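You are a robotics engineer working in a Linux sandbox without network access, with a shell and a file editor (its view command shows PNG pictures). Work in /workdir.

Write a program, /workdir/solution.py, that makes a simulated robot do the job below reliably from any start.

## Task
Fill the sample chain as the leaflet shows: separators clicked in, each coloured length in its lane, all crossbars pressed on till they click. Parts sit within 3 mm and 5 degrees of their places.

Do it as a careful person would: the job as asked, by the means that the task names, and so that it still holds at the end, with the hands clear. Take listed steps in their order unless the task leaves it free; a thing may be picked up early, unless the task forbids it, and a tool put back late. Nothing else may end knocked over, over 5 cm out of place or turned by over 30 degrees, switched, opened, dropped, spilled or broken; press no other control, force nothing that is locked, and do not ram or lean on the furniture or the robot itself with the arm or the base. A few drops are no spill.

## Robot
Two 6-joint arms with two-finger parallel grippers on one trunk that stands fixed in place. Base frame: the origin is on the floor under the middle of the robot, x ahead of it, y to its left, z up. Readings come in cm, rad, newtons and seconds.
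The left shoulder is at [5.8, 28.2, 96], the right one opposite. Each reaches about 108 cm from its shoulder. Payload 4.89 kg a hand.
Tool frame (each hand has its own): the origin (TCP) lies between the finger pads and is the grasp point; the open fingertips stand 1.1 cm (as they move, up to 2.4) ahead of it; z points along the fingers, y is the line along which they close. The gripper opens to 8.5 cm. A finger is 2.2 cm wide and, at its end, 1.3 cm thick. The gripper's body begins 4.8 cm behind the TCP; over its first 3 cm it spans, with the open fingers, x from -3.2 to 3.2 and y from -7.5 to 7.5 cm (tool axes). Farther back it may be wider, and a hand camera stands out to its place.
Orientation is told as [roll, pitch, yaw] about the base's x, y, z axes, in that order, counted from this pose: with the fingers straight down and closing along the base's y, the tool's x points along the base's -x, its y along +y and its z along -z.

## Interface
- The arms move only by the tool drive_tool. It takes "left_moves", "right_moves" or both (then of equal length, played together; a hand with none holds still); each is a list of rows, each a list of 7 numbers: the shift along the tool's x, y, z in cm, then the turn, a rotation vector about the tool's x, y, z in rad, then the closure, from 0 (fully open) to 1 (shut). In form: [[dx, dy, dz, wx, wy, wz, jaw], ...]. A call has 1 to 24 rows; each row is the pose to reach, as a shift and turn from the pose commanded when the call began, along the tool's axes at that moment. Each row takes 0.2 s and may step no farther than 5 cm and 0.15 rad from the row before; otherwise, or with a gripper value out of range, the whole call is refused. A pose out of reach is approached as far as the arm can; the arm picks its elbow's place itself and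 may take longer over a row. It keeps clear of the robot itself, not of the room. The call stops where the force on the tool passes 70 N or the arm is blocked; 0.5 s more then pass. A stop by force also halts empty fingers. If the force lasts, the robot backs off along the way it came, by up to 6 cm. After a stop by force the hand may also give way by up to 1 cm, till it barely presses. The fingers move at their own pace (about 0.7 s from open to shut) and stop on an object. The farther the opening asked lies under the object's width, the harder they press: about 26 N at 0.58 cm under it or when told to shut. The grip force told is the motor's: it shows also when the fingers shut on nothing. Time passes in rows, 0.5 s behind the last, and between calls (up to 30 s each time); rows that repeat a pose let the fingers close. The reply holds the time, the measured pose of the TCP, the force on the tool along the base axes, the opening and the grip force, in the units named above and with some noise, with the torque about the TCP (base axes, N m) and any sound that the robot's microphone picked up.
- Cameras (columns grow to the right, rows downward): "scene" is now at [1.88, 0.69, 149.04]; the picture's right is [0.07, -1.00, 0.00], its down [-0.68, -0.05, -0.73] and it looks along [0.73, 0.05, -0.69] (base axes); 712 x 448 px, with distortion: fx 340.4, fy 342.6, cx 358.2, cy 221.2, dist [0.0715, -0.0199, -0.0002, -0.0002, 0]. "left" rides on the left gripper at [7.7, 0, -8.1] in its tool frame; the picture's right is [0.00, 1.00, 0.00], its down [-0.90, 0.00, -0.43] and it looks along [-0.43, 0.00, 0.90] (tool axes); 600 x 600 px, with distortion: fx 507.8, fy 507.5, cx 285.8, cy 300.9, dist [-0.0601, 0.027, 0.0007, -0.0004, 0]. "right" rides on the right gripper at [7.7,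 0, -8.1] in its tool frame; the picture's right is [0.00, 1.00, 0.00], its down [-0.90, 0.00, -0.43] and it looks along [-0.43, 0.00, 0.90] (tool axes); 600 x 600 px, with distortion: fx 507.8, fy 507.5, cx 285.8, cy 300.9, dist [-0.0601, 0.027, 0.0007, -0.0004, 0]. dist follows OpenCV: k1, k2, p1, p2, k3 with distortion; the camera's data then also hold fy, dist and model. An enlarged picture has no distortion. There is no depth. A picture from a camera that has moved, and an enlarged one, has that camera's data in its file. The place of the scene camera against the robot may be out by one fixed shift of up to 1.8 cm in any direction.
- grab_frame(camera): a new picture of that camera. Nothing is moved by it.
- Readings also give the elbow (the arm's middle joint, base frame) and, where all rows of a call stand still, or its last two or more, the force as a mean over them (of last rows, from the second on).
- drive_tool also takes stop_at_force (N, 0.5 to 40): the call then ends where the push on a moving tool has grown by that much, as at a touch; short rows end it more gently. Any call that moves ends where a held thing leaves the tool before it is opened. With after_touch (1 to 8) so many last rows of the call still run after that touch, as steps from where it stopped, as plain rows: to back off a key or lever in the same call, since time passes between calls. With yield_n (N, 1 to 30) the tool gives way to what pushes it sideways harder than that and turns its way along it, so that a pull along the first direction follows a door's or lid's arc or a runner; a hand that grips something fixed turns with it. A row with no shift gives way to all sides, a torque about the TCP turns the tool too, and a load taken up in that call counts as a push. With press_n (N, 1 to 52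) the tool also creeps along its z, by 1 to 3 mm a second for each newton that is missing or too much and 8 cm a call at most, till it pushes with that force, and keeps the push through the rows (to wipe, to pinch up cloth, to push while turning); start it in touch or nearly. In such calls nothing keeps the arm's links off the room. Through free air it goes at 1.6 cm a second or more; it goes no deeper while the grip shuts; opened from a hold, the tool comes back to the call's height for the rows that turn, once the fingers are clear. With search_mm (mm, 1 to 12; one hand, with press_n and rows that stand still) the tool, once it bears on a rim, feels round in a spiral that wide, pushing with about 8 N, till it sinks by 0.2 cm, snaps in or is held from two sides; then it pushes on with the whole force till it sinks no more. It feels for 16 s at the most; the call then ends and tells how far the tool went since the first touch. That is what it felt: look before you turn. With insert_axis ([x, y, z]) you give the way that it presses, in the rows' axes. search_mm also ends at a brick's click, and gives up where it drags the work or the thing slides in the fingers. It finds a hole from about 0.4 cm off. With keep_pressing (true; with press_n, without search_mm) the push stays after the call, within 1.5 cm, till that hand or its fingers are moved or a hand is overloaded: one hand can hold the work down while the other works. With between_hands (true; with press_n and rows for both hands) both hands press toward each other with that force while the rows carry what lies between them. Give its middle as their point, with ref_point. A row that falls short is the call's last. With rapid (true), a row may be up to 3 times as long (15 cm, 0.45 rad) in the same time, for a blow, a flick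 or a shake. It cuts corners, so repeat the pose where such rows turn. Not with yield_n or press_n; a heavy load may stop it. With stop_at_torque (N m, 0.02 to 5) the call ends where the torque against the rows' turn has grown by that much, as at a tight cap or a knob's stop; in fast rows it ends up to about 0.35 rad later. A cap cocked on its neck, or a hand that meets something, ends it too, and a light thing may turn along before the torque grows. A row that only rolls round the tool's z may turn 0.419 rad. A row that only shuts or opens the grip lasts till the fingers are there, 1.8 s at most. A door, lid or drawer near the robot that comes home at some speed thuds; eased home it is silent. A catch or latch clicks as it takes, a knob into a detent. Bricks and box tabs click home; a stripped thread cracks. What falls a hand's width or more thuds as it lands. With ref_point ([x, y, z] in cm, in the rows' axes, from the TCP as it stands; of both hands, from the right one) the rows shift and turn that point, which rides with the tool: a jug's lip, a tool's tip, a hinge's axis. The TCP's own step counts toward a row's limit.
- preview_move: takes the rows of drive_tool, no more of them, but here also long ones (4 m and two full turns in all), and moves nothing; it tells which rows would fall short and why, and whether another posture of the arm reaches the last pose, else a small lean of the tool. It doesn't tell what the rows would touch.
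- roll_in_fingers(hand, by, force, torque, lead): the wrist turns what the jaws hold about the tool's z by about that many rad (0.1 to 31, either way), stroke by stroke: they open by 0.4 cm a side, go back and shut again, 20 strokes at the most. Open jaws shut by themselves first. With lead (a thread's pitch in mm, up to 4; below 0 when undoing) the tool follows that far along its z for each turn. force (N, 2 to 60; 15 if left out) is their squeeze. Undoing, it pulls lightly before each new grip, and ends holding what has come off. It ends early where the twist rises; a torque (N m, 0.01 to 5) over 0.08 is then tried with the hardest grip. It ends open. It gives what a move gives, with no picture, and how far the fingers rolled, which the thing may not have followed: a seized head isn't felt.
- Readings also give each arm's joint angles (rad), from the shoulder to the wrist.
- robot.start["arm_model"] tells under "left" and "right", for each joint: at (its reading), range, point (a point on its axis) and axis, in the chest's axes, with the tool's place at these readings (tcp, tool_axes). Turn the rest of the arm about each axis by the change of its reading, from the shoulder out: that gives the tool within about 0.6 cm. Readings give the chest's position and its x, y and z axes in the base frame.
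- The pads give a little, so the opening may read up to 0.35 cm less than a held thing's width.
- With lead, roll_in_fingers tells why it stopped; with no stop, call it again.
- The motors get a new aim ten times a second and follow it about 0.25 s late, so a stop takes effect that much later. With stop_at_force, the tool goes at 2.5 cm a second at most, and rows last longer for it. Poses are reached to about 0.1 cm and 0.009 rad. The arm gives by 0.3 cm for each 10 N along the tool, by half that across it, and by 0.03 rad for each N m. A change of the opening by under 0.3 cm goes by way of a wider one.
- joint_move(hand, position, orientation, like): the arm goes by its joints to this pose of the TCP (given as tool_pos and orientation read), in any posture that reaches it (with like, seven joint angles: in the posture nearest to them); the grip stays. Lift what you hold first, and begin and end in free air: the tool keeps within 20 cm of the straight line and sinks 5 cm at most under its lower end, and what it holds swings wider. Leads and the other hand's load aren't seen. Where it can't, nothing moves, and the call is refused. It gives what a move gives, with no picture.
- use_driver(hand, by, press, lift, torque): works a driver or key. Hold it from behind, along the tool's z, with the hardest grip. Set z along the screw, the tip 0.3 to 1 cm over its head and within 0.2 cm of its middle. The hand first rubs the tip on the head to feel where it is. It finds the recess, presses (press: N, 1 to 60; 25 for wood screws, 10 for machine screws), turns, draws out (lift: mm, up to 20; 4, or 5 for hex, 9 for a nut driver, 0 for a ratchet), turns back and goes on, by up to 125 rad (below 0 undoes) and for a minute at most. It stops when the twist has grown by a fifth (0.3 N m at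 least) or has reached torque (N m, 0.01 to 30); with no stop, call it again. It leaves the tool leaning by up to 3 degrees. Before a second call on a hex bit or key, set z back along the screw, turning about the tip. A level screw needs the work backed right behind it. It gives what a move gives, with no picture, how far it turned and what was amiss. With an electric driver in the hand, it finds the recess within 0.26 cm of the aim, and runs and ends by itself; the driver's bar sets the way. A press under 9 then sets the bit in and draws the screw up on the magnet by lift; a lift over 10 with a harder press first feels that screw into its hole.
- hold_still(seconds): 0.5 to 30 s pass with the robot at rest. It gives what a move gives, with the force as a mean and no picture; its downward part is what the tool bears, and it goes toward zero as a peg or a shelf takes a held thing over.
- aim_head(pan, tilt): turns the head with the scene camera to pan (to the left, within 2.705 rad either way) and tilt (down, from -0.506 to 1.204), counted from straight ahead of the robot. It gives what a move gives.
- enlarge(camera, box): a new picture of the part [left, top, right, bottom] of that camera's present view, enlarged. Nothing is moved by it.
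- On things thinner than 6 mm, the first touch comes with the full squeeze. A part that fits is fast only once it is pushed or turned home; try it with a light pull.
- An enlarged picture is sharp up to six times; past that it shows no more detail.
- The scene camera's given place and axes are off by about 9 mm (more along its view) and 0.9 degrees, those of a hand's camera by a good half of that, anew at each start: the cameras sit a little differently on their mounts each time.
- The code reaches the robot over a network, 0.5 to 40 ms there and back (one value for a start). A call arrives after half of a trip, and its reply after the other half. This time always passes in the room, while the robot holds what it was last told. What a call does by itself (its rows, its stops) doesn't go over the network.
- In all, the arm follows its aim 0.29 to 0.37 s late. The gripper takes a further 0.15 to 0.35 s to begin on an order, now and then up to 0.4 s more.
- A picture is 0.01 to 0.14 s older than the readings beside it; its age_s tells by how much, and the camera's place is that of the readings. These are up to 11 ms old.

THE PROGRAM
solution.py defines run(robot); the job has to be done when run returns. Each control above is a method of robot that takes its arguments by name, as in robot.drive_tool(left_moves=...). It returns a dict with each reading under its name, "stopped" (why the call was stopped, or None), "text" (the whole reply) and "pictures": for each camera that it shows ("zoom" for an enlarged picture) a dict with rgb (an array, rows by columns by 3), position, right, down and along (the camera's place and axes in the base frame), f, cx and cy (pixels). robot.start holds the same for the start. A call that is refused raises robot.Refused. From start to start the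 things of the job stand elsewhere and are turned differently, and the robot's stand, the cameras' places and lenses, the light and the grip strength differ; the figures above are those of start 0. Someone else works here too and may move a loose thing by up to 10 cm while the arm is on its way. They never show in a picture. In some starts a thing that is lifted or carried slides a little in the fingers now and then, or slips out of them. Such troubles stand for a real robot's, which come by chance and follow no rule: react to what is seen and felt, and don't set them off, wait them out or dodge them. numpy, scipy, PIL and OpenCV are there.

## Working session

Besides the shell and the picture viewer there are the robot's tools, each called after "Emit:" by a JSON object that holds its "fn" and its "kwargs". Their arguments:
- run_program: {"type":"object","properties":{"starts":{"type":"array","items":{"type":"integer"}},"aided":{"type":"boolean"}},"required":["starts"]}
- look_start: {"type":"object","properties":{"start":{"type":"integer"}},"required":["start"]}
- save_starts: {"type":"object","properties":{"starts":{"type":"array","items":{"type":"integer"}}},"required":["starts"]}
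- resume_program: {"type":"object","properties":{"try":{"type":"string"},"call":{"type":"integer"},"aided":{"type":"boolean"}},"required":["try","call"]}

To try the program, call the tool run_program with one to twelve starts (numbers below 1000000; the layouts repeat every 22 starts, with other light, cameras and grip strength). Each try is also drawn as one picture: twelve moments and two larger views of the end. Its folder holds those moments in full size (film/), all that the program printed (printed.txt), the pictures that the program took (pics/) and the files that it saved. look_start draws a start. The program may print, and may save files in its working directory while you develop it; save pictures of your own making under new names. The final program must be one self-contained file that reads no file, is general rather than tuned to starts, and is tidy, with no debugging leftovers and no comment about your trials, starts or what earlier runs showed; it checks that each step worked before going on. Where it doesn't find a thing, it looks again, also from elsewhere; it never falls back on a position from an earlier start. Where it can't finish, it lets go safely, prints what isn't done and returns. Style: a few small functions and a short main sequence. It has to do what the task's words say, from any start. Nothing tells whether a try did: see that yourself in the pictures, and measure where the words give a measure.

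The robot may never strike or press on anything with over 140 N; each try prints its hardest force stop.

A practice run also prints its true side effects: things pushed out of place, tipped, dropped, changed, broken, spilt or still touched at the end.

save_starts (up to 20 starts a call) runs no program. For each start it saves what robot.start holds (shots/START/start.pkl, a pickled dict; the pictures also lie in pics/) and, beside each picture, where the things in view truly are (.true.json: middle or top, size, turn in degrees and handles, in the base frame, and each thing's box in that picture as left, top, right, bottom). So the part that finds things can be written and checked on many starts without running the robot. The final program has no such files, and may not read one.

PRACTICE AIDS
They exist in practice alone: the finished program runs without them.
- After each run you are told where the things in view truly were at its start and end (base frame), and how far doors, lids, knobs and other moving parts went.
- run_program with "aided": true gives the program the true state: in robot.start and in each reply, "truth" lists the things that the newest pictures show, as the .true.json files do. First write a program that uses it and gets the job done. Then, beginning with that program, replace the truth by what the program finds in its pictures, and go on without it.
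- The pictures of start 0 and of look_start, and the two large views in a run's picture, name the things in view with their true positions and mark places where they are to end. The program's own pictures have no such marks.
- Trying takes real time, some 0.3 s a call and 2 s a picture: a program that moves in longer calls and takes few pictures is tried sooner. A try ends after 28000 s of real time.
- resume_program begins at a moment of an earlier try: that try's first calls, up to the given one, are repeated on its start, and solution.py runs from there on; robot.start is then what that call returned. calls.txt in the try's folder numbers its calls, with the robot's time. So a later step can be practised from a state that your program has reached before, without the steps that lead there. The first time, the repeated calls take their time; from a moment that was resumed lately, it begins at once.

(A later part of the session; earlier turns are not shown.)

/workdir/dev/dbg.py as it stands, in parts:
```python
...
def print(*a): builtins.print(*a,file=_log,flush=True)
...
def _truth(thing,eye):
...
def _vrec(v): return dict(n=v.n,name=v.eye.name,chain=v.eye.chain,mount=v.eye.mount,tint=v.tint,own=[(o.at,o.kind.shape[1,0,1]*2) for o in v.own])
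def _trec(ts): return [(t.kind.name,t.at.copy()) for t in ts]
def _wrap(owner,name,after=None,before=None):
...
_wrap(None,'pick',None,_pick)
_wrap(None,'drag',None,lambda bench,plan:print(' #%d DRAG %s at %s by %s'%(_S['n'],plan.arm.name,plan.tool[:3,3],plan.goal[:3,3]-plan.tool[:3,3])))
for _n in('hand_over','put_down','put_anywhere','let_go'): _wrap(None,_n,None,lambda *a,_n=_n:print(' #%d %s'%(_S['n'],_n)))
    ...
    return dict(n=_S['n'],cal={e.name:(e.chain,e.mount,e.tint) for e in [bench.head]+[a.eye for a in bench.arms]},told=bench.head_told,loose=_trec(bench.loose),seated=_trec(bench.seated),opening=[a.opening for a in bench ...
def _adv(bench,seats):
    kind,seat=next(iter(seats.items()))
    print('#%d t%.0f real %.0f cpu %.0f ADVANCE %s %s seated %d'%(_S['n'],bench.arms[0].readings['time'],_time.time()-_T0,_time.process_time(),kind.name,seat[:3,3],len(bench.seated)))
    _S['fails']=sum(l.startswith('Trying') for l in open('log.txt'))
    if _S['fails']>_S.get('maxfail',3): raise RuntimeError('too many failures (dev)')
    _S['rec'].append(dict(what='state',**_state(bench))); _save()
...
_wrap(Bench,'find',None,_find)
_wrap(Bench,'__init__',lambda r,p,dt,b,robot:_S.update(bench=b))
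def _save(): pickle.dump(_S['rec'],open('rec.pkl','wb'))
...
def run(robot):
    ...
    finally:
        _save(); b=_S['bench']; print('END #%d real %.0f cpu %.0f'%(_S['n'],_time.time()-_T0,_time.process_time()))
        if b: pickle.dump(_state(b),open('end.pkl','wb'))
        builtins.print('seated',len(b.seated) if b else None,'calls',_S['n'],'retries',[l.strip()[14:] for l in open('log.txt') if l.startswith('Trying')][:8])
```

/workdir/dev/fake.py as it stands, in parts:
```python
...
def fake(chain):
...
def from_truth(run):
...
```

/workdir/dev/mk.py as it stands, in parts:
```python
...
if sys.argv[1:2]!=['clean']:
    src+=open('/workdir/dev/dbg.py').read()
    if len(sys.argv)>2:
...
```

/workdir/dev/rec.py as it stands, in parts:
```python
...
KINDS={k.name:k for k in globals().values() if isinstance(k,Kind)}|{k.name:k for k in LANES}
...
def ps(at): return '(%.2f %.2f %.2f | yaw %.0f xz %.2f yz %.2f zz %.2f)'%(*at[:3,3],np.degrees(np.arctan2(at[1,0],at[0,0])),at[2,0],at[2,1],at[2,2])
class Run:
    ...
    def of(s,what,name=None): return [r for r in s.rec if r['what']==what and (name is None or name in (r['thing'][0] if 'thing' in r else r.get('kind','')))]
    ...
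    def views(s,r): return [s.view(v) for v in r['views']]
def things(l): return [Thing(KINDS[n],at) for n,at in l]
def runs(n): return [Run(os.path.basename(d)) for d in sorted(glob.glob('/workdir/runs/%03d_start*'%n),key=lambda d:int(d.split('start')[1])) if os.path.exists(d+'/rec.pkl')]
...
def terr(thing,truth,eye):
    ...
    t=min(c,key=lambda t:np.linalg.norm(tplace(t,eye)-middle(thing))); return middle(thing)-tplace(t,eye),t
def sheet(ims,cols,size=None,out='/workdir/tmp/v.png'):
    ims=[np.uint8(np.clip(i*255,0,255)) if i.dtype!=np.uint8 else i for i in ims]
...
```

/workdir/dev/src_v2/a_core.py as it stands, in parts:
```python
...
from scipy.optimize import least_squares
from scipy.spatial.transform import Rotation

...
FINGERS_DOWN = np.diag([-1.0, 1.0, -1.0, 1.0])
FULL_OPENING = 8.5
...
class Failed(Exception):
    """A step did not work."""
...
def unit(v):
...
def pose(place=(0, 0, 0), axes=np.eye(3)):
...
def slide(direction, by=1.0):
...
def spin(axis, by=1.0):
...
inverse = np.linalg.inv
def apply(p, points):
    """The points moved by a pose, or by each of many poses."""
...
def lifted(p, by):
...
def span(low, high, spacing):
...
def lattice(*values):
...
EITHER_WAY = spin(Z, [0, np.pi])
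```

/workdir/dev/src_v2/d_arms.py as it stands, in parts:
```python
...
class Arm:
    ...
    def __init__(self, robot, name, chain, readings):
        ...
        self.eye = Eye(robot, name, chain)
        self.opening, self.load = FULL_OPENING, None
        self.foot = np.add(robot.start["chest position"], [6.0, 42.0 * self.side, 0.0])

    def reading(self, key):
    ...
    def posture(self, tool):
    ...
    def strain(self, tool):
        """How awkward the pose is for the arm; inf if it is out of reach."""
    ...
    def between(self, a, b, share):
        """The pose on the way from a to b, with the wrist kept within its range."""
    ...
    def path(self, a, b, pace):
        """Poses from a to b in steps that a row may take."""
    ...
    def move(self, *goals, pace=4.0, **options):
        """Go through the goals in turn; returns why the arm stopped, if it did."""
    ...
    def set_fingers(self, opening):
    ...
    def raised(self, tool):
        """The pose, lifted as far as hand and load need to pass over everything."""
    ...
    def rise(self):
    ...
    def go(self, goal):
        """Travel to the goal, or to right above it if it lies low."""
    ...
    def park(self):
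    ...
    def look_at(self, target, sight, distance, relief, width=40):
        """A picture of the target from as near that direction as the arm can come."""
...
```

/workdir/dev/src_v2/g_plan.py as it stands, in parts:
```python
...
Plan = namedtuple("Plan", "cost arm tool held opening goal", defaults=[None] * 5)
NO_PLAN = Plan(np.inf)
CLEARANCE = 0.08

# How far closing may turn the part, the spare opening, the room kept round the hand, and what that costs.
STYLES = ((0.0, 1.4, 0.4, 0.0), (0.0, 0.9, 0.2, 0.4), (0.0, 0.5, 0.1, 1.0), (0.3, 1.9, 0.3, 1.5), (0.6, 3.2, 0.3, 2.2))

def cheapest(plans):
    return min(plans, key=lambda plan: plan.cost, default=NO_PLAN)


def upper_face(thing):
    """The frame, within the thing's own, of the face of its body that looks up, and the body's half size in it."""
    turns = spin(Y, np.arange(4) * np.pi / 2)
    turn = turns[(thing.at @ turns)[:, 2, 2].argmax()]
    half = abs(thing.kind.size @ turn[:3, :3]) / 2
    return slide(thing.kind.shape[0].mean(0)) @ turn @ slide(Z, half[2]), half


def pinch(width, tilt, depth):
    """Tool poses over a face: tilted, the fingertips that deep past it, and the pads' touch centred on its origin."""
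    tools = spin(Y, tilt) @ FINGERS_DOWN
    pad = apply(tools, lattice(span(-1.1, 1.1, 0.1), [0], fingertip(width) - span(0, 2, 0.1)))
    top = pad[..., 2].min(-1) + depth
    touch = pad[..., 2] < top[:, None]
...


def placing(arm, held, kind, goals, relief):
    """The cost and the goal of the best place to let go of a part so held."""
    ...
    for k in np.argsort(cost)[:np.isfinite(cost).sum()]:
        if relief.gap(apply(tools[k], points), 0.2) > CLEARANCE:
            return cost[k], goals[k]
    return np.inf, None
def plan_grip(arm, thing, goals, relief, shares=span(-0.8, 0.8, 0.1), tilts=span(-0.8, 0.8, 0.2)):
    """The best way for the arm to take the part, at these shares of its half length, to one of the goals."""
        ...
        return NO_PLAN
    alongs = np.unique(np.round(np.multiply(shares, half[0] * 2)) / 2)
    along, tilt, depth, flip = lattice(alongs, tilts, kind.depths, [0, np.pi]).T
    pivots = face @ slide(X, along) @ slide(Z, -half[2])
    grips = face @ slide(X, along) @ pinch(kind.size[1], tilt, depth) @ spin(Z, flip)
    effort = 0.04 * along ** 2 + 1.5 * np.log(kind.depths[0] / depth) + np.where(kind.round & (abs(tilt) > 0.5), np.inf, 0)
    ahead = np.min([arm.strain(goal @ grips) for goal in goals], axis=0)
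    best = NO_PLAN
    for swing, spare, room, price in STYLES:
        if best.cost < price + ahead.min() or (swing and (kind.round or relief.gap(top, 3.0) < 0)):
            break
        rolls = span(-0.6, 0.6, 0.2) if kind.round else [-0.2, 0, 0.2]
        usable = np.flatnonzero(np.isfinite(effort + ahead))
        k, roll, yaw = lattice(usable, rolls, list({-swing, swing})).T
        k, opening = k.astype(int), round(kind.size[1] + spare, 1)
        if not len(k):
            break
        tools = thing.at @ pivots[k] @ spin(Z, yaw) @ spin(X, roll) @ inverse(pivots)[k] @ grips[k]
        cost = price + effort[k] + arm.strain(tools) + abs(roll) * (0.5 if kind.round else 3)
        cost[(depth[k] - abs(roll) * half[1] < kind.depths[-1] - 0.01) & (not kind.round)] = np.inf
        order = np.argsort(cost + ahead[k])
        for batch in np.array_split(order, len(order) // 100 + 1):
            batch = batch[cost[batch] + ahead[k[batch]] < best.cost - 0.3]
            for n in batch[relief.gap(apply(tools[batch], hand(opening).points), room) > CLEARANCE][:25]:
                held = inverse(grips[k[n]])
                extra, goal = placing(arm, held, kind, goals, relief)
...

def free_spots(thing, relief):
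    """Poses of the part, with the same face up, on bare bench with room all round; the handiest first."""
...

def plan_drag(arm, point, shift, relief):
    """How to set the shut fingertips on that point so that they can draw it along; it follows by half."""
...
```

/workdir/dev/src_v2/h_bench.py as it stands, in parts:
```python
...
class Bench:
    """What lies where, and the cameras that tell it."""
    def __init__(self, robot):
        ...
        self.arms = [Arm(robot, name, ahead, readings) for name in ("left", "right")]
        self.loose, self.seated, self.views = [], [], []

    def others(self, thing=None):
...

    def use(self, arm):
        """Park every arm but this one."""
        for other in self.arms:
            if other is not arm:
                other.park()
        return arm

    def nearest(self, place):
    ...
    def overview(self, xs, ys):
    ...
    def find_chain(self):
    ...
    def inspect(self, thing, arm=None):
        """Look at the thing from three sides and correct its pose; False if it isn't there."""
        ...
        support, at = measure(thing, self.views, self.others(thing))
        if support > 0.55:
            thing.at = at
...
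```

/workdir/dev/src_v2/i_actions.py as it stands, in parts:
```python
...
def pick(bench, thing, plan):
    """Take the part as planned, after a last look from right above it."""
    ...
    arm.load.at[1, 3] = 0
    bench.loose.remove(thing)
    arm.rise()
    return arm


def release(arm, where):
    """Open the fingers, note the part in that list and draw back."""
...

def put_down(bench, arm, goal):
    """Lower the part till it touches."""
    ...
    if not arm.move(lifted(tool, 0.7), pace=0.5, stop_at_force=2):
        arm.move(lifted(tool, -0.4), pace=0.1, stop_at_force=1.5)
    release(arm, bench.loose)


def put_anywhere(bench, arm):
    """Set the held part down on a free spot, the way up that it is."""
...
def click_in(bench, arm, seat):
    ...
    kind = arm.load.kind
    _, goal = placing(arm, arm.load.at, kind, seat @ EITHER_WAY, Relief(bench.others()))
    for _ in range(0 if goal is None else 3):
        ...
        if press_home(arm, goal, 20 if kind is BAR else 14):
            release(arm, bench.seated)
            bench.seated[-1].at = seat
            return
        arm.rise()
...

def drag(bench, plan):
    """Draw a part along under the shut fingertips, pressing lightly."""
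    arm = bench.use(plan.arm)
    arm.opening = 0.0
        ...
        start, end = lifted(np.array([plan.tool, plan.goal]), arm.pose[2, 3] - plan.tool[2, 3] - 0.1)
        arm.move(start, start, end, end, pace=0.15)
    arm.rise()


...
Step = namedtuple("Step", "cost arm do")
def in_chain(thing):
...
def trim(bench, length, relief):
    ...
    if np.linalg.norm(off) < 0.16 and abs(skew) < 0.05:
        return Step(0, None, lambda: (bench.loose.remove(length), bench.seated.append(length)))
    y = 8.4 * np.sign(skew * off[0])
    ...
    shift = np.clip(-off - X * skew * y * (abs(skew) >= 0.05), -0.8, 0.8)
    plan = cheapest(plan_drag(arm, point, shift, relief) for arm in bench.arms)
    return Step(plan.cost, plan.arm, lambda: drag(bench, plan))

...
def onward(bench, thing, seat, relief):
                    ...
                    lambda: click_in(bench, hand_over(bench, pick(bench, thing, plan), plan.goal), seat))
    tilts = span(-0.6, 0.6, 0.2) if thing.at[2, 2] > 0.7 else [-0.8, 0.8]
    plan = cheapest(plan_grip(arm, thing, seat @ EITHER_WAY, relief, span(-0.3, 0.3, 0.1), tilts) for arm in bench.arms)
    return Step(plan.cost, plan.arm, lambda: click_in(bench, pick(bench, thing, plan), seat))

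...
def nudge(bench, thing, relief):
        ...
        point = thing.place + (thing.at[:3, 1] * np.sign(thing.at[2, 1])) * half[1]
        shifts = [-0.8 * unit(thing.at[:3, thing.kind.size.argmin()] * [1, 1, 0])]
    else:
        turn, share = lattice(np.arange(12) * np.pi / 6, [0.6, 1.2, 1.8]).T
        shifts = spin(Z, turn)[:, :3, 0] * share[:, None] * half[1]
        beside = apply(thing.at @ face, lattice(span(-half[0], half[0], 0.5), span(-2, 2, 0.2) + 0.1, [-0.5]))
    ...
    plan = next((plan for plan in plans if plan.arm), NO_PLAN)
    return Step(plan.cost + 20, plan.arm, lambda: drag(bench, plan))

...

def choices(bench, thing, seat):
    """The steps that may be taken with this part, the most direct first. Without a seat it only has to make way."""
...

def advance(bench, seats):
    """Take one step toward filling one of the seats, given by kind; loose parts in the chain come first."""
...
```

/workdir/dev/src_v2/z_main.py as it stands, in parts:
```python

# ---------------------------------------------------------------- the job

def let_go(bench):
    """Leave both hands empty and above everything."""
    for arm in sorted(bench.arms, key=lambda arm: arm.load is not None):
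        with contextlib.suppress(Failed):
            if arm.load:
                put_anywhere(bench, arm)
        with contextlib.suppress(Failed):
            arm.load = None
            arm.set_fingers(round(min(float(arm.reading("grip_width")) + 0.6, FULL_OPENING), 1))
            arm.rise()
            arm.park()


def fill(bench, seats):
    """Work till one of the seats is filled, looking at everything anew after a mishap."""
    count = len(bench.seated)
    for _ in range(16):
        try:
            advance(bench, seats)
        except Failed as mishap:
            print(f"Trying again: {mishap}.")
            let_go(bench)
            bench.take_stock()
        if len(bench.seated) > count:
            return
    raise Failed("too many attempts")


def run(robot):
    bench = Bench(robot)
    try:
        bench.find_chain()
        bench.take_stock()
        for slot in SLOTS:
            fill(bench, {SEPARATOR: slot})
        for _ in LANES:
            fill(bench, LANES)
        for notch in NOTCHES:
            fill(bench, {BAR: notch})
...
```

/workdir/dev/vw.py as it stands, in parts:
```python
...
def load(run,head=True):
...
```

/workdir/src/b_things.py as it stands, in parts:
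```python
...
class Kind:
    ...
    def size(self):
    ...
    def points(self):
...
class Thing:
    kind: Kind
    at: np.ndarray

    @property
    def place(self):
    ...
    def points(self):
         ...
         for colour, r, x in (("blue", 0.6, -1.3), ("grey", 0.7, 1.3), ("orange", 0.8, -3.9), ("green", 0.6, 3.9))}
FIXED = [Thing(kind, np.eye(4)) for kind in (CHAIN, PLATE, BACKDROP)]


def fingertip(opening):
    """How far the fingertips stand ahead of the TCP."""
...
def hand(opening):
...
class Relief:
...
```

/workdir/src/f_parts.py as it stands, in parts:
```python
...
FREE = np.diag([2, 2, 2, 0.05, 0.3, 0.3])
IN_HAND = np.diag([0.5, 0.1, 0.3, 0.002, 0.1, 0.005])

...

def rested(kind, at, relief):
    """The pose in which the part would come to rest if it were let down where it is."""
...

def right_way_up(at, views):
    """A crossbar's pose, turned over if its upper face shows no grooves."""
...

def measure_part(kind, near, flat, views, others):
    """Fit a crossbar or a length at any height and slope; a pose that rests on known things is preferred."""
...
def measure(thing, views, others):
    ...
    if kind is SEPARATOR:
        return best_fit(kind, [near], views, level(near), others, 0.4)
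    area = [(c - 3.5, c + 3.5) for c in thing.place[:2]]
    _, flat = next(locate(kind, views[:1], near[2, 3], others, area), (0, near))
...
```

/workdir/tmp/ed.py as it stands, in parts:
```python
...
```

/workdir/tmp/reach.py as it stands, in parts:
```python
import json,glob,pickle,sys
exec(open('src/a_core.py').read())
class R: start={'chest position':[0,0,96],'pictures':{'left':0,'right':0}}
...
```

```bash
cd /workdir; cat > tmp/e.py <<'E'
import sys; sys.path.insert(0,'tmp')
from ed import *
a='src/a_core.py'
sub(a,'from scipy.spatial.transform','from scipy.spatial.distance import cdist\nfrom scipy.spatial.transform')
b='src/b_things.py'
sub(b,'''    kind: Kind
    at: np.ndarray
''','''    kind: Kind
    at: np.ndarray
    measured: bool = False
''')
sub(b,'FIXED = [Thing','''SEATS = [(SEPARATOR, slot) for slot in SLOTS] + list(LANES.items()) + [(BAR, notch) for notch in NOTCHES]
FIXED = [Thing''')
sub(b,'def fingertip(opening):','''def upper_face(thing):
    """The frame, within the thing's own, of the face of its body that looks up, and the body's half size in it."""
    turns = spin(Y, np.arange(4) * np.pi / 2)
    turn = turns[(thing.at @ turns)[:, 2, 2].argmax()]
    half = abs(thing.kind.size @ turn[:3, :3]) / 2
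    return slide(thing.kind.shape[0].mean(0)) @ turn @ slide(Z, half[2]), half


def on_edge(thing):
    return abs(thing.at[2, 1]) > 0.65


def fingertip(opening):''')
f='src/f_parts.py'
between(f,'def rested(','def right_way_up','''def levelled(at):
    """The pose turned about its x axis till its y axis is level and its z axis looks up."""
    across = unit(np.cross(Z, at[:3, 0]))
    return pose(at[:3, 3], np.column_stack([at[:3, 0], across, np.cross(at[:3, 0], across)]))


def footing(kind):
    """The part's skin, a little shrunk so that what only stands beside it doesn't count."""
    return kind.points * [0.97, 0.3 if kind.round else 0.85, 1]


def rested(part, relief):
    """The pose in which the part would come to rest if it were let down where it is."""
    face = upper_face(part)[0]
    top = part.at @ face
    pitch, roll = lattice(span(-0.36, 0.36, 0.012), [0] if part.kind.round else span(-0.45, 0.45, 0.09)).T
    poses = slide(top[:3, 3]) @ spin(Z, np.arctan2(top[1, 0], top[0, 0])) @ spin(Y, pitch) @ spin(X, roll) @ inverse(face)
    gaps = relief.gap(apply(poses, footing(part.kind)), 0)
    best = np.argmax(gaps - 0.01 * part.kind.size.max() * abs(pitch) - 0.05 * abs(roll))
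    return lifted(poses[best], -gaps[best])


def grounded(part, support, views, others):
    """The part's support and pose, resting on known things if the pictures allow that; none if it is inside the chain."""
    if not on_edge(part):
        low = rested(part, Relief(other for other in others if other.kind is not BACKDROP))
        low_support, low = best_fit(part.kind, [low], views, level(low), others, 0.4)
        if low_support > support - 0.15:
            return low_support, low
    return support * (Relief(FIXED[:2]).gap(apply(part.at, footing(part.kind)), 0) > -0.5), part.at


''')
between(f,'def measure_part(',None,'''def measure_long(kind, near, flat, views, others):
    """Fit a crossbar or a length at any height and slope."""
    heights, slope = ((0.8, 2.2, 3.8, 5.6), 0.1) if kind.round else ((1.1, 2.2, 3.5, 4.9), 0.2)
    guesses = [on_ray(flat, views[0], z) @ spin(Y, pitch) for z in heights for pitch in (0, -slope, slope)]
    if kind is BAR:
        guesses += [on_ray(flat, views[0], z) @ spin(X, roll) for z in (1.2, 2.3) for roll in (-1.15, 1.15)]
    support, at = best_fit(kind, [near, *guesses], views, FREE, others)
    return grounded(Thing(kind, levelled(at) if kind.round else right_way_up(at, views)), support, views, others)


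def measure_separator(near, views, others):
    if near[2, 2] > 0.9:
        return best_fit(SEPARATOR, [near], views, level(near), others, 0.4)
    support, at = best_fit(SEPARATOR, [near], views, TUMBLED, others, 0.5)
    return grounded(Thing(SEPARATOR, at), support, views, others)


def measure(thing, views, others):
    """The support and pose of a thing near its known place, from a view from above and slanting ones."""
    kind, near = thing.kind, thing.at
    if kind is SEPARATOR:
        return measure_separator(near, views, others)
    _, flat = next(locate(kind, views[:1], near[2, 3], others, [(c - 7, c + 7) for c in thing.place[:2]]), (0, near))
    if kind.depths:
        return measure_long(kind, near, flat, views, others)
    return best_fit(kind, [near, flat], views, level(flat), others)
''')
sub(f,'IN_HAND =','TUMBLED = np.diag([1, 1, 1, 0.4, 0.4, 0.4])\nIN_HAND =')
d='src/d_arms.py'
sub(d,'self.opening, self.load = FULL_OPENING, None','self.opening, self.load, self.mishaps = FULL_OPENING, None, np.zeros((0, 3))')
g='src/g_plan.py'
between(g,'# How far closing','def cheapest','''# The spare opening, the room kept round the hand, and what that costs.
STYLES = ((1.4, 0.4, 0.0), (0.9, 0.2, 0.4), (0.5, 0.1, 1.0))


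''')
between(g,'def upper_face','def pinch','')
sub(g,'def placing(arm, held, kind, goals, relief):','def placing(arm, held, kind, goals, relief, clearance=CLEARANCE):')
sub(g,'0.2) > CLEARANCE:\n            return cost[k], goals[k]','0.2) > clearance:\n            return cost[k], goals[k]')
between(g,'    alongs = np.unique','def free_spots','''    alongs = np.unique(np.round(np.multiply(shares, half[0] * 2)) / 2)
    rolls = span(-0.6, 0.6, 0.2) if kind.round else [-0.2, 0, 0.2]
    along, tilt, depth, flip, roll = lattice(alongs, tilts, kind.depths, [0, np.pi], rolls).T
    grips = face @ slide(X, along) @ pinch(kind.size[1], tilt, depth) @ spin(Z, flip)
    axis = face @ slide(Z, -half[2])
    tools = thing.at @ axis @ spin(X, roll) @ inverse(axis) @ grips
    cost = (arm.strain(tools) + 0.04 * along ** 2 + 1.5 * np.log(kind.depths[0] / depth)
            + abs(roll) * (0.5 if kind.round else 3) + 2 * (cdist(tools[:, :3, 3], arm.mishaps) < 1.2).sum(1))
    cost[abs(tilt) > 0.5 if kind.round else depth - abs(roll) * half[1] < kind.depths[-1] - 0.01] = np.inf
    least = cost + np.min([arm.strain(goal @ grips) for goal in goals], axis=0)
    best = NO_PLAN
    for spare, room, price in STYLES:
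        opening = round(kind.size[1] + spare, 1)
        for batch in np.array_split(np.argsort(least), len(least) // 100 + 1):
            batch = batch[price + least[batch] < best.cost - 0.3]
            for n in batch[relief.gap(apply(tools[batch], hand(opening).points), room) > CLEARANCE][:25]:
                extra, goal = placing(arm, inverse(grips[n]), kind, goals, relief)
                if goal is not None:
                    extra += 0.02 * half[0] * abs(arm.posture(tools[n])[1] - arm.posture(goal @ grips[n])[1])
                    best = cheapest([best, Plan(price + cost[n] + extra, arm, tools[n], inverse(grips[n]), opening, goal)])
    return best


''')
between(g,'def plan_drag',None,'''def plan_drag(arm, point, travel, relief):
    """How to set the shut fingertips on that point so that they can travel that way."""
    yaw, lean, x, y = lattice(np.arange(12) * np.pi / 6, [0, -0.35, 0.35, -0.7, 0.7], *[span(-1.2, 1.2, 0.2)] * 2).T
    tools = (slide(point) @ slide(X, x) @ slide(Y, y) @ spin(Z, yaw) @ spin(Y, lean) @ FINGERS_DOWN
             @ slide(X, 1.1 * np.sign(lean)) @ slide(Z, -fingertip(0)))
    cost = arm.strain(tools) + x ** 2 + y ** 2 + abs(lean) + np.where((lean != 0) & (np.hypot(x, y) > 0.3), np.inf, 0)
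    for n in np.argsort(cost)[:min(1500, np.isfinite(cost).sum())]:
        if relief.gap(apply(slide(travel, [0, 0.5, 1]) @ tools[n], hand(0.0).points), 0.1).min() > CLEARANCE:
            return Plan(cost[n], arm, tools[n], goal=slide(travel) @ tools[n])
    return NO_PLAN
''')
h='src/h_bench.py'
sub(h,'self.loose, self.seated, self.views = [], [], []','self.loose, self.seated, self.views, self.busy = [], [], [], self.arms[0]')
sub(h,'''    def use(self, arm):
        """Park every arm but this one."""
        for other in self.arms:
            if other is not arm:
                other.park()
        return arm
''','''    def empty_seats(self):
        return [(kind, seat) for kind, seat in SEATS if not any(thing.at is seat for thing in self.seated)]

    def use(self, arm):
        """Park every arm but this one."""
        for other in self.arms:
            if other is not arm:
                other.park()
        self.busy = arm or self.busy
        return arm
''')
between(h,'        if support > 0.55:',None,'''        if support > 0.45:
            thing.at, thing.measured = at, np.linalg.norm(at[:3, 3] - thing.place) < 3.0
        return support > 0.45

    def doubt(self, thing):
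        """Note that the thing is handled, so that it and whatever it touches may shift."""
        for other in self.loose:
            other.measured &= cdist(other.points[::3], thing.points[::3]).min() > 1.0

    def forget(self, place):
        """Give up what is known of the things near this place that can move."""
        def near(thing):
            return cdist(thing.points[:, :2], [place[:2]]).min() < 4.0

        self.loose = [thing for thing in self.loose if not near(thing)]
        self.seated = [thing for thing in self.seated if not (near(thing) and thing.kind.round)]
        if self.missing(STAND):
            self.loose = [thing for thing in self.loose if thing.kind is not SEPARATOR]

    def missing(self, kind):
        return max(1, sum(kind is wanted for wanted, _ in SEATS)) - sum(thing.kind is kind for thing in self.others())

    def add(self, thing):
        if not any(other.kind is thing.kind and np.linalg.norm(other.place - thing.place) < 1.2 for other in self.others()):
            self.loose.append(thing)

    def find(self, kind, views):
        """Take a close look at the likeliest places till all things of this kind are known."""
        places = locate(kind, views, 2.0 if kind.round else kind.rest, self.others())
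        for score, at in itertools.islice(places, self.missing(kind) + 2):
            thing = Thing(kind, at)
            if score > 0.15 and self.missing(kind) > 0 and self.inspect(thing):
                self.add(thing)
                if kind is STAND:
                    self.check_sockets(thing)

    def check_sockets(self, stand):
        for at in stand.at @ pose(SOCKETS):
            if fit(Thing(SEPARATOR, at), self.views, level(at) / 20, 0.2, self.others()) > 0.45:
                self.add(Thing(SEPARATOR, at, measured=True))

    def from_above(self, places, distance):
        relief = Relief(self.others())
        return [self.use(self.nearest(place)).look_at(place, -Z, distance, relief, 60) for place in places]

    def take_stock(self, near=None):
        """Find the things that aren't known: near that place, then from the head, then from above all over."""
        looks = [lambda: [self.overview([-14, 36], ys) for ys in ((-66, -16), (-27, 27), (16, 66))],
                 lambda: self.from_above(lattice([8], span(-48, 48, 24), [0]), 44)]
        if near is not None:
            looks.insert(0, lambda: self.from_above([near * [1, 1, 0]], 40))
        for look in map(functools.cache, looks):
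            for kind in (*LANES, STAND, RACK, TRAY, BAR):
                if self.missing(kind) > 0:
                    self.find(kind, look())
''')
i='src/i_actions.py'
sub(i,'''    bench.loose.remove(thing)
    arm.rise()''','''    bench.loose.remove(thing)
    bench.doubt(thing)
    arm.rise()''')
sub(i,'seat @ EITHER_WAY, Relief(bench.others()))','seat @ EITHER_WAY, Relief(bench.others()), -0.2)')
sub(i,'''def drag(bench, plan):
    """Draw a part along under the shut fingertips, pressing lightly."""
    arm = bench.use(plan.arm)''','''def drag(bench, thing, plan):
    """Draw a part along under the shut fingertips, pressing lightly."""
    arm = bench.use(plan.arm)
    bench.doubt(thing)''')
sub(i,'''        arm.move(start, start, end, end, pace=0.15)
''','''        arm.move(start, start, end, end, pace=0.15)
        thing.at = slide(end[:3, 3] - start[:3, 3], 0.6) @ thing.at
''')
sub(i,'''        return Step(0, None, lambda: (bench.loose.remove(length), bench.seated.append(length)))''',
'''        return Step(0, None, lambda: bench.accept(length, LANES[length.kind]))''')
sub(i,'''plan_drag(arm, point, shift, relief) for arm in bench.arms)
    return Step(plan.cost, plan.arm, lambda: drag(bench, plan))''','''plan_drag(arm, point - shift / 2, shift * [2, 1, 0], relief) for arm in bench.arms)
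    return Step(plan.cost, plan.arm, lambda: drag(bench, length, plan))''')
sub(h,'    def use(self, arm):','''    def accept(self, part, seat):
        self.loose.remove(part)
        self.seated.append(Thing(part.kind, seat))

    def use(self, arm):''')
between(i,'def release(','def put_down','''def release(bench, arm):
    """Open the fingers and draw back; returns the part."""
    part, arm.load = Thing(arm.load.kind, arm.pose @ arm.load.at), None
    bench.loose.append(part)
    arm.set_fingers(round(part.kind.size[1] + 0.6, 1))
    arm.rise()
    return part


''')
sub(i,'''stop_at_force=1.5)
    release(arm, bench.loose)''','''stop_at_force=1.5)
    release(bench, arm)''')
sub(i,'''            release(arm, bench.seated)
            bench.seated[-1].at = seat
''','''            bench.accept(release(bench, arm), seat)
''')
sub(i,'''    release(arm, bench.loose)
    bench.loose[-1].at = LANES[bench.loose[-1].kind]''','''    length = release(bench, arm)
    length.at = LANES[length.kind].copy()''')
sub(i,'''    tilts = span(-0.6, 0.6, 0.2) if thing.at[2, 2] > 0.7 else [-0.8, 0.8]
    plan = cheapest(plan_grip(arm, thing, seat @ EITHER_WAY, relief, span(-0.3, 0.3, 0.1), tilts) for arm in bench.arms)
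''','''    if kind is SEPARATOR and thing.at[2, 2] < 0.7:
        spots = free_spots(Thing(kind, np.eye(4)), relief)[:16]
        plan = cheapest(plan_grip(arm, thing, spots, relief, [-0.4, 0, 0.4]) for arm in bench.arms)
        return Step(plan.cost + 2, plan.arm, lambda: put_down(bench, pick(bench, thing, plan), plan.goal))
    plan = cheapest(plan_grip(arm, thing, seat @ EITHER_WAY, relief, span(-0.3, 0.3, 0.1), span(-0.6, 0.6, 0.2))
                    for arm in bench.arms)
''')
sub(i,'shifts = [-0.8 * unit(','shifts = [-2.2 * unit(')
sub(i,'''        turn, share = lattice(np.arange(12) * np.pi / 6, [0.6, 1.2, 1.8]).T
        shifts = spin(Z, turn)[:, :3, 0] * share[:, None] * half[1]''','''        turn, by = lattice(np.arange(12) * np.pi / 6, [0.8, 1.6, 3.2]).T
        shifts = spin(Z, turn)[:, :3, 0] * by[:, None]''')
between(i,'    return Step(plan.cost + 20','def choices','''    return Step(plan.cost + 20, plan.arm, lambda: drag(bench, thing, plan))


''')
between(i,'def advance',None,'''def advance(bench):
    """Take one step toward filling the next seat, or any lane; loose parts in the chain come first."""
    empty = bench.empty_seats()
    seats = {kind: seat for kind, seat in empty if kind.round} if empty[0][0].round else dict(empty[:1])
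    parts = [thing for thing in bench.loose if thing.kind.depths]
    parts = [thing for thing in parts if in_chain(thing)] or [thing for thing in parts if thing.kind in seats]
    options = [choices(bench, thing, seats.get(thing.kind)) for thing in parts]
    for steps in itertools.zip_longest(*options, fillvalue=Step(np.inf, None, None)):
        step, thing = min(zip(steps, parts), key=lambda pair: pair[0].cost)
        if step.cost == np.inf:
            continue
        if thing.measured:
            step.do()
        elif not bench.inspect(thing, step.arm):
            print(f"The {thing.kind.name} is not where it was.")
            bench.forget(thing.place)
            bench.take_stock(thing.place)
        return
    raise Failed(f"no {' or '.join(kind.name for kind in seats)} could be found or reached")
''')
open('src/z_main.py','w').write('''

# ---------------------------------------------------------------- the job

def let_go(bench):
    """Leave both hands empty and above everything."""
    for arm in sorted(bench.arms, key=lambda arm: arm.load is not None):
        with contextlib.suppress(Failed):
            if arm.load:
                put_anywhere(bench, bench.use(arm))
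        with contextlib.suppress(Failed):
            arm.load = None
            arm.set_fingers(round(min(float(arm.reading("grip_width")) + 0.6, FULL_OPENING), 1))
            arm.rise()


def recover(bench):
    """After a mishap: free the hands and look anew at everything near it."""
    arm, place = bench.busy, bench.busy.pose[:3, 3]
    arm.mishaps = np.vstack([arm.mishaps, place])
    let_go(bench)
    bench.forget(place)
    with contextlib.suppress(Failed):
        bench.take_stock(place)


def fill(bench):
    """Work step by step till every seat is filled or the work gets no further."""
    idle = most = 0
    while bench.empty_seats():
        try:
            advance(bench)
            idle += 1
        except Failed as mishap:
            print(f"Trying again: {mishap}.")
            recover(bench)
            idle += 4
        if len(bench.seated) > most:
            idle, most = 0, len(bench.seated)
        if idle > 45:
            raise Failed("the work gets no further")


def run(robot):
    bench = Bench(robot)
    try:
        bench.find_chain()
        bench.take_stock()
        fill(bench)
    except Failed as trouble:
        print(f"Stopped: {trouble}.")
    let_go(bench)
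    with contextlib.suppress(Failed):
        bench.use(None)
    left = [kind.name for kind, _ in bench.empty_seats()]
    print(f"Not in place: {', '.join(left)}." if left else "The chain is filled.")
''')
g='dev/dbg.py'
sub(g,'lambda bench,plan:print(\' #%d DRAG','lambda bench,thing,plan:print(\' #%d DRAG')
sub(g,'''def _adv(bench,seats):
    kind,seat=next(iter(seats.items()))''','''def _adv(bench):
    kind,seat=bench.empty_seats()[0]''')
sub(g,"_S.get('maxfail',3)","_S.get('maxfail',6)")
sub(g,"_wrap(Bench,'__init__'",'''def _locate(kind,views,*a,_f=locate,**k):
    loud=_sys._getframe(1).f_code.co_name=='find'
    def gen():
        for s,at in _f(kind,views,*a,**k):
            if loud: print('  candidate %.2f %s'%(s,ps(at)))
            yield s,at
    return gen()
locate=_locate
_wrap(Bench,'__init__\'''')
sub('dev/mk.py',"    return b\n","    for t in b.seated: t.at=min((s for k,s in SEATS if k is t.kind),key=lambda s:abs(s-t.at).sum())\n    return b\n")
E
python3 tmp/e.py && python3 dev/mk.py && cat tmp/a.py >/dev/null; cat > tmp/c.py <<'E'
exec(open('/workdir/dev/rec.py').read())
for R in runs(16):
    for r in R.of('find'):
        if r['n']>300: continue
        kind=KINDS[r['kind']]; vs=R.views(r); others=FIXED+things(r['others'])[3:]
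        T=[t for m in R.of('measure') if m['n']<230 for t in m['truth']]
        out=[]
        for s,at in itertools.islice(locate(kind,vs,2.0 if kind.round else kind.rest,others),7 if kind is BAR else 2):
            e,_=terr(Thing(kind,at),T,vs[0].eye); out.append('%.2f/%.1f'%(s,np.hypot(*e[:2])))
        print(R.name[-1],r['n'],r['kind'],len(vs),out)
E
timeout 500 python3 tmp/c.py
```

```text
1401 lines
0 38 blue length 3 ['0.99/0.2', '0.16/18.6']
0 46 grey length 3 ['0.90/0.1', '0.67/30.3']
0 52 orange length 3 ['0.90/0.3', '0.14/18.8']
0 58 green length 3 ['0.99/0.0', '0.18/18.5']
0 64 stand 3 ['0.69/0.7', '0.00/30.4']
0 72 tray 3 ['0.69/1.5', '0.37/35.1']
0 80 rack 3 ['0.25/0.5', '0.19/10.4']
0 105 crossbar 3 ['0.97/1.5', '0.59/0.5', '0.58/0.7', '0.57/0.2', '0.50/0.7', '0.47/10.9', '0.39/8.2']
0 175 rack 5 ['0.54/0.3', '0.12/12.0']
0 182 crossbar 5 ['0.78/0.4', '0.67/0.1', '0.14/4.9', '0.10/6.6', '0.08/4.2', '0.05/19.7', '0.03/31.1']
0 215 blue length 3 ['0.99/0.2', '0.16/18.6']
0 223 grey length 3 ['0.91/0.1', '0.67/30.3']
0 229 orange length 3 ['0.91/0.3', '0.14/18.8']
0 235 green length 3 ['0.99/0.0', '0.18/18.5']
0 241 stand 3 ['0.68/0.7', '0.00/30.8']
0 249 tray 3 ['0.69/1.5', '0.37/35.1']
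0 257 rack 3 ['0.25/0.5', '0.19/10.4']
0 284 crossbar 3 ['0.97/1.5', '0.59/0.5', '0.58/0.7', '0.57/0.2', '0.49/0.7', '0.47/11.1', '0.39/13.5']
1 37 blue length 3 ['0.99/0.4', '0.19/18.8']
1 45 grey length 3 ['0.87/0.6', '0.80/9.8']
1 53 orange length 3 ['0.91/0.5', '0.13/18.3']
1 61 green length 3 ['0.99/0.5', '0.24/18.2']
1 68 stand 3 ['0.54/0.2', '0.00/36.9']
1 77 tray 3 ['0.71/0.2', '0.27/37.5']
1 106 rack 3 ['0.37/35.8', '0.21/0.8']
1 121 crossbar 3 ['0.98/1.2', '0.98/0.9', '0.95/0.7', '0.86/0.5', '0.86/0.9', '0.44/33.0', '0.37/31.4']
1 169 tray 5 ['0.77/0.1', '0.20/8.5']
2 37 blue length 3 ['1.00/0.3', '0.16/18.5']
2 45 grey length 3 ['0.86/0.3', '0.57/29.0']
2 51 orange length 3 ['0.97/0.8', '0.18/18.4']
2 61 green length 3 ['0.99/0.3', '0.16/18.6']
2 70 stand 3 ['0.56/0.3', '0.00/32.1']
2 77 tray 3 ['0.74/0.5', '0.52/40.6']
2 85 rack 3 ['0.42/0.8', '0.17/10.7']
2 110 crossbar 3 ['0.99/1.0', '0.94/0.3', '0.92/1.2', '0.69/1.2', '0.66/0.8', '0.30/7.6', '0.29/6.9']
2 177 rack 5 ['0.63/0.3', '0.19/11.9']
2 199 crossbar 5 ['0.75/0.2', '0.17/5.6', '0.10/4.8', '0.09/45.6', '0.03/7.5', '0.02/25.0', '0.02/3.9']
```

```bash
cd /workdir; cat > dev/e13.py <<'E'

# ---- experiment: hand probes, forced separator drops, then the whole job
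RNG=np.random.default_rng()
def probes(bench):
    if any(in_chain(t) for t in bench.loose if t.kind.depths): return
    arm=bench.use(bench.arms[RNG.integers(2)]); floor=Relief([Thing(Kind('f','dark',CHAIN.shape[2:]),np.eye(4)),FIXED[1]]); full=Relief(bench.others())
    for k in range(9):
        w=float(RNG.choice([2.0,3.4])); arm.opening=w
        if k<6:
            base=min(spin(Z,[np.pi/2,-np.pi/2])@FINGERS_DOWN,key=lambda t:arm.strain(slide([0,8.4,5])@t)); tilt=-float(RNG.choice([0,0.12,0.25])); x=-5+w/2+1.3+RNG.uniform(0.3,3.0)
        else:
            base=spin(Z,float(RNG.choice([0,np.pi])))@FINGERS_DOWN; tilt=-RNG.uniform(0.2,0.6); x=-5+1.1+RNG.uniform(1.2,3.5)
        tool=slide([x,8.4,5])@spin(Y,tilt)@base@slide(Z,-fingertip(w))
        if not np.isfinite(arm.strain(tool)): continue
        pts=hand(w).points; low=lifted(tool,0.1-floor.gap(apply(tool,pts),0.1)); top=lifted(tool,1.3-full.gap(apply(tool,pts),0.1))
        arm.go(top); arm.move(top,pace=1.0,stop_at_force=4); s=arm.move(low,pace=0.15,stop_at_force=2); P=arm.pose
        e=apply(inverse(P),np.array([[-5,8.4,5.0]]))[0]
        print('PROBE %s w %.1f tilt %.2f stop %d modelgap %.2f floorgap %.2f edge x %.2f y-w/2 %.2f tip-z %.2f'%('ab'[k>=6],w,tilt,bool(s),full.gap(apply(P,pts),0),floor.gap(apply(P,pts),0),e[0],abs(e[1])-w/2,fingertip(w)-e[2]))
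        arm.rise()
_click=click_in; DROPPED=set()
def click_in(bench,arm,seat):
    if arm.load.kind is SEPARATOR and id(seat) not in DROPPED and len(DROPPED)<5:
        DROPPED.add(id(seat))
        _,goal=placing(arm,arm.load.at,SEPARATOR,seat@EITHER_WAY,Relief(bench.others()),-0.2)
        u=float(np.clip(RNG.uniform(-0.15,1.0),0,1))
        if u>0: arm.go(arm.between(arm.pose,arm.raised(goal@inverse(arm.load.at)),u))
        print(' #%d forced drop u %.2f at'%(_S['n'],u),(arm.pose@arm.load.at)[:3,3]); arm.load=None; arm.set_fingers(3.4); _S['maxfail']=_S.get('maxfail',6)+1
        raise Failed('forced drop')
    return _click(bench,arm,seat)
def seeded(bench,near):
    arm=bench.nearest(near); top=bench.from_above([near*[1,1,0]],30); eye=top[0].eye
    known=[t for t in bench.others() if t.kind is SEPARATOR]
    def lost():
        T=[(apply(inverse(eye.chain),t['centre'])*[1,1,0]+Z*(t['centre'][2]-74),t) for t in _S['robot'].truth if t['name']=='separator']
        return [(c,t) for c,t in T if all(np.linalg.norm(apply(k.at,-1.6*Z)-c)>0.7 for k in known)]
    _S['rec'].append(dict(what='search',n=_S['n'],near=near,views=[_vrec(v) for v in top],others=_trec(bench.others()),truth=_S['robot'].truth))
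    L=lost()
    if not L: bench.overview([-14,36],(-40,40)); L=lost()
    for c,t in L[:bench.missing(SEPARATOR)]:
        print(' #%d LOST at'%_S['n'],c,t['yaw'],t['tilt'],'from',near)
        G=[slide(c)@spin(Z,np.radians(t['yaw']+90+f))@spin(Y,np.radians(t['tilt']))@slide(Z,1.6) for f in (0,180,90,270)]
        th=Thing(SEPARATOR,G[0]); bench.inspect(th)
        R=[measure_separator(g,bench.views,bench.others()) for g in G]; print('   seeds',['%.2f'%r[0] for r in R])
        s,at=max(R,key=lambda r:r[0]); th.at=at; th.measured=True; print('   best %.2f'%s,ps(at),_truth(th,bench.views[0].eye))
        _S['rec'].append(dict(what='lost',n=_S['n'],thing=('separator',at),support=s,views=[_vrec(v) for v in bench.views],others=_trec(bench.others()),truth=_S['robot'].truth))
        bench.loose.append(th)
_stock=Bench.take_stock
def _st(bench,near=None):
    _stock(bench,near)
    if near is not None and bench.missing(SEPARATOR)>0: seeded(bench,near)
    if near is None: probes(bench)
Bench.take_stock=_st
import os,resource; print('host',os.uname().nodename,os.cpu_count(),os.getcwd())
E
python3 - <<'E'
import sys; sys.path.insert(0,'/workdir/tmp')
from ed import *
sub('dev/dbg.py',"print('END #%d real %.0f cpu %.0f'%(_S['n'],_time.time()-_T0,_time.process_time()))","import resource; print('END #%d real %.0f cpu %.0f rss %.0f'%(_S['n'],_time.time()-_T0,_time.process_time(),resource.getrusage(0).ru_maxrss/1e3))")
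sub('dev/dbg.py',"[l.strip()[14:] for l in open('log.txt') if l.startswith('Trying')][:8]","[l.strip()[14:] for l in open('log.txt') if l.startswith('Trying') and 'forced' not in l][:6]")
E
python3 dev/mk.py dev/e13.py; hostname
cat > tmp/a.py <<'E'
exec(open('/workdir/dev/fake.py').read())
for run in ('011_start3','011_start14'):
    b=from_truth(run); 
    for t in b.loose:
        if t.kind is BAR:
            t0=time.time(); print(ps(t.at),[round(float(s.cost),1) for s in choices(b,t,NOTCHES[0])],'%.1fs'%(time.time()-t0))
    for c,yaw in (((10,20,0.3),0.3),((-10,10,0.3),1.5),((0,8.4,1.3),0),((2,-2.8,1.3),1.0),((0,17,1.3),2.0),((20,35,.3),1.)):
        t=Thing(SEPARATOR,slide(c)@spin(Z,yaw)@spin(Y,np.pi/2)@slide(Z,1.6)); t.at=rested(t,Relief(b.others())); b.loose.append(t)
        t0=time.time(); print(ps(t.at),[round(float(s.cost),1) for s in choices(b,t,SLOTS[0])],'%.1fs'%(time.time()-t0)); b.loose.pop()
E
timeout 550 python3 tmp/a.py
```

```text
1454 lines
(-4.3 -19.7 1.4 | yaw -11 xz 0.00 yz 0.00 zz 1.00) [1.0, 11.0, 20.0] 3.2s
(-8.5 -42.3 -0.1 | yaw -63 xz 0.00 yz 0.00 zz -1.00) [7.5, 12.5, 20.0] 1.5s
(2.5 -40.8 1.9 | yaw -115 xz 0.00 yz 0.00 zz 1.00) [0.2, 11.8, 20.0] 4.6s
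(10.1 -25.9 2.1 | yaw -115 xz 0.00 yz 0.00 zz 1.00) [0.2, 11.7, 20.0] 2.3s
(27.3 -15.4 1.2 | yaw 93 xz 0.00 yz 0.00 zz 1.00) [inf, inf, 22.7] 1.7s
(11.5 20.5 0.2 | yaw -163 xz -1.00 yz -0.00 zz -0.06) [inf, 12.1, 20.0] 3.5s
(-9.9 11.6 0.2 | yaw -94 xz -1.00 yz -0.00 zz -0.06) [inf, inf, 20.0] 3.2s
(1.6 8.4 1.2 | yaw -180 xz -1.00 yz -0.00 zz -0.06) [inf, inf, 20.0] 3.4s
(2.9 -1.4 1.8 | yaw 57 xz -0.99 yz -0.00 zz 0.17) [inf, inf, 20.0] 3.5s
(-0.7 18.4 1.2 | yaw -65 xz -1.00 yz -0.00 zz -0.06) [8.2, 12.2, 20.0] 3.6s
(20.9 36.3 0.2 | yaw -123 xz -1.00 yz -0.00 zz -0.06) [inf, 12.8, 20.7] 3.3s
(-11.0 -14.6 1.2 | yaw 77 xz 0.00 yz 0.00 zz 1.00) [0.6, 10.4, 20.0] 2.8s
(6.2 -32.6 2.4 | yaw 96 xz 0.00 yz 0.00 zz 1.00) [0.2, 10.2, 20.0] 1.6s
(-4.2 -44.9 -0.1 | yaw -155 xz 0.00 yz 0.00 zz -1.00) [7.4, 11.0, 20.0] 0.9s
(-2.2 -32.0 2.4 | yaw 55 xz 0.00 yz 0.00 zz 1.00) [0.2, 10.1, 20.0] 1.2s
(21.1 -38.7 1.2 | yaw -43 xz 0.00 yz 0.91 zz 0.41) [20.7] 0.3s
(11.5 20.5 0.2 | yaw -163 xz -1.00 yz -0.00 zz -0.06) [inf, 12.1, 20.0] 1.6s
(-9.9 11.6 0.2 | yaw -94 xz -1.00 yz -0.00 zz -0.06) [inf, inf, 20.0] 2.0s
(1.6 8.4 1.2 | yaw -180 xz -1.00 yz -0.00 zz -0.06) [inf, inf, 20.0] 2.1s
(2.9 -1.4 1.8 | yaw 57 xz -0.99 yz -0.00 zz 0.17) [inf, inf, 20.0] 1.8s
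(-0.7 18.4 1.2 | yaw -65 xz -1.00 yz -0.00 zz -0.06) [8.2, 12.2, 20.0] 2.2s
(20.9 36.3 0.2 | yaw -123 xz -1.00 yz -0.00 zz -0.06) [inf, 12.7, 20.7] 2.4sbash: hostname: command not found
```

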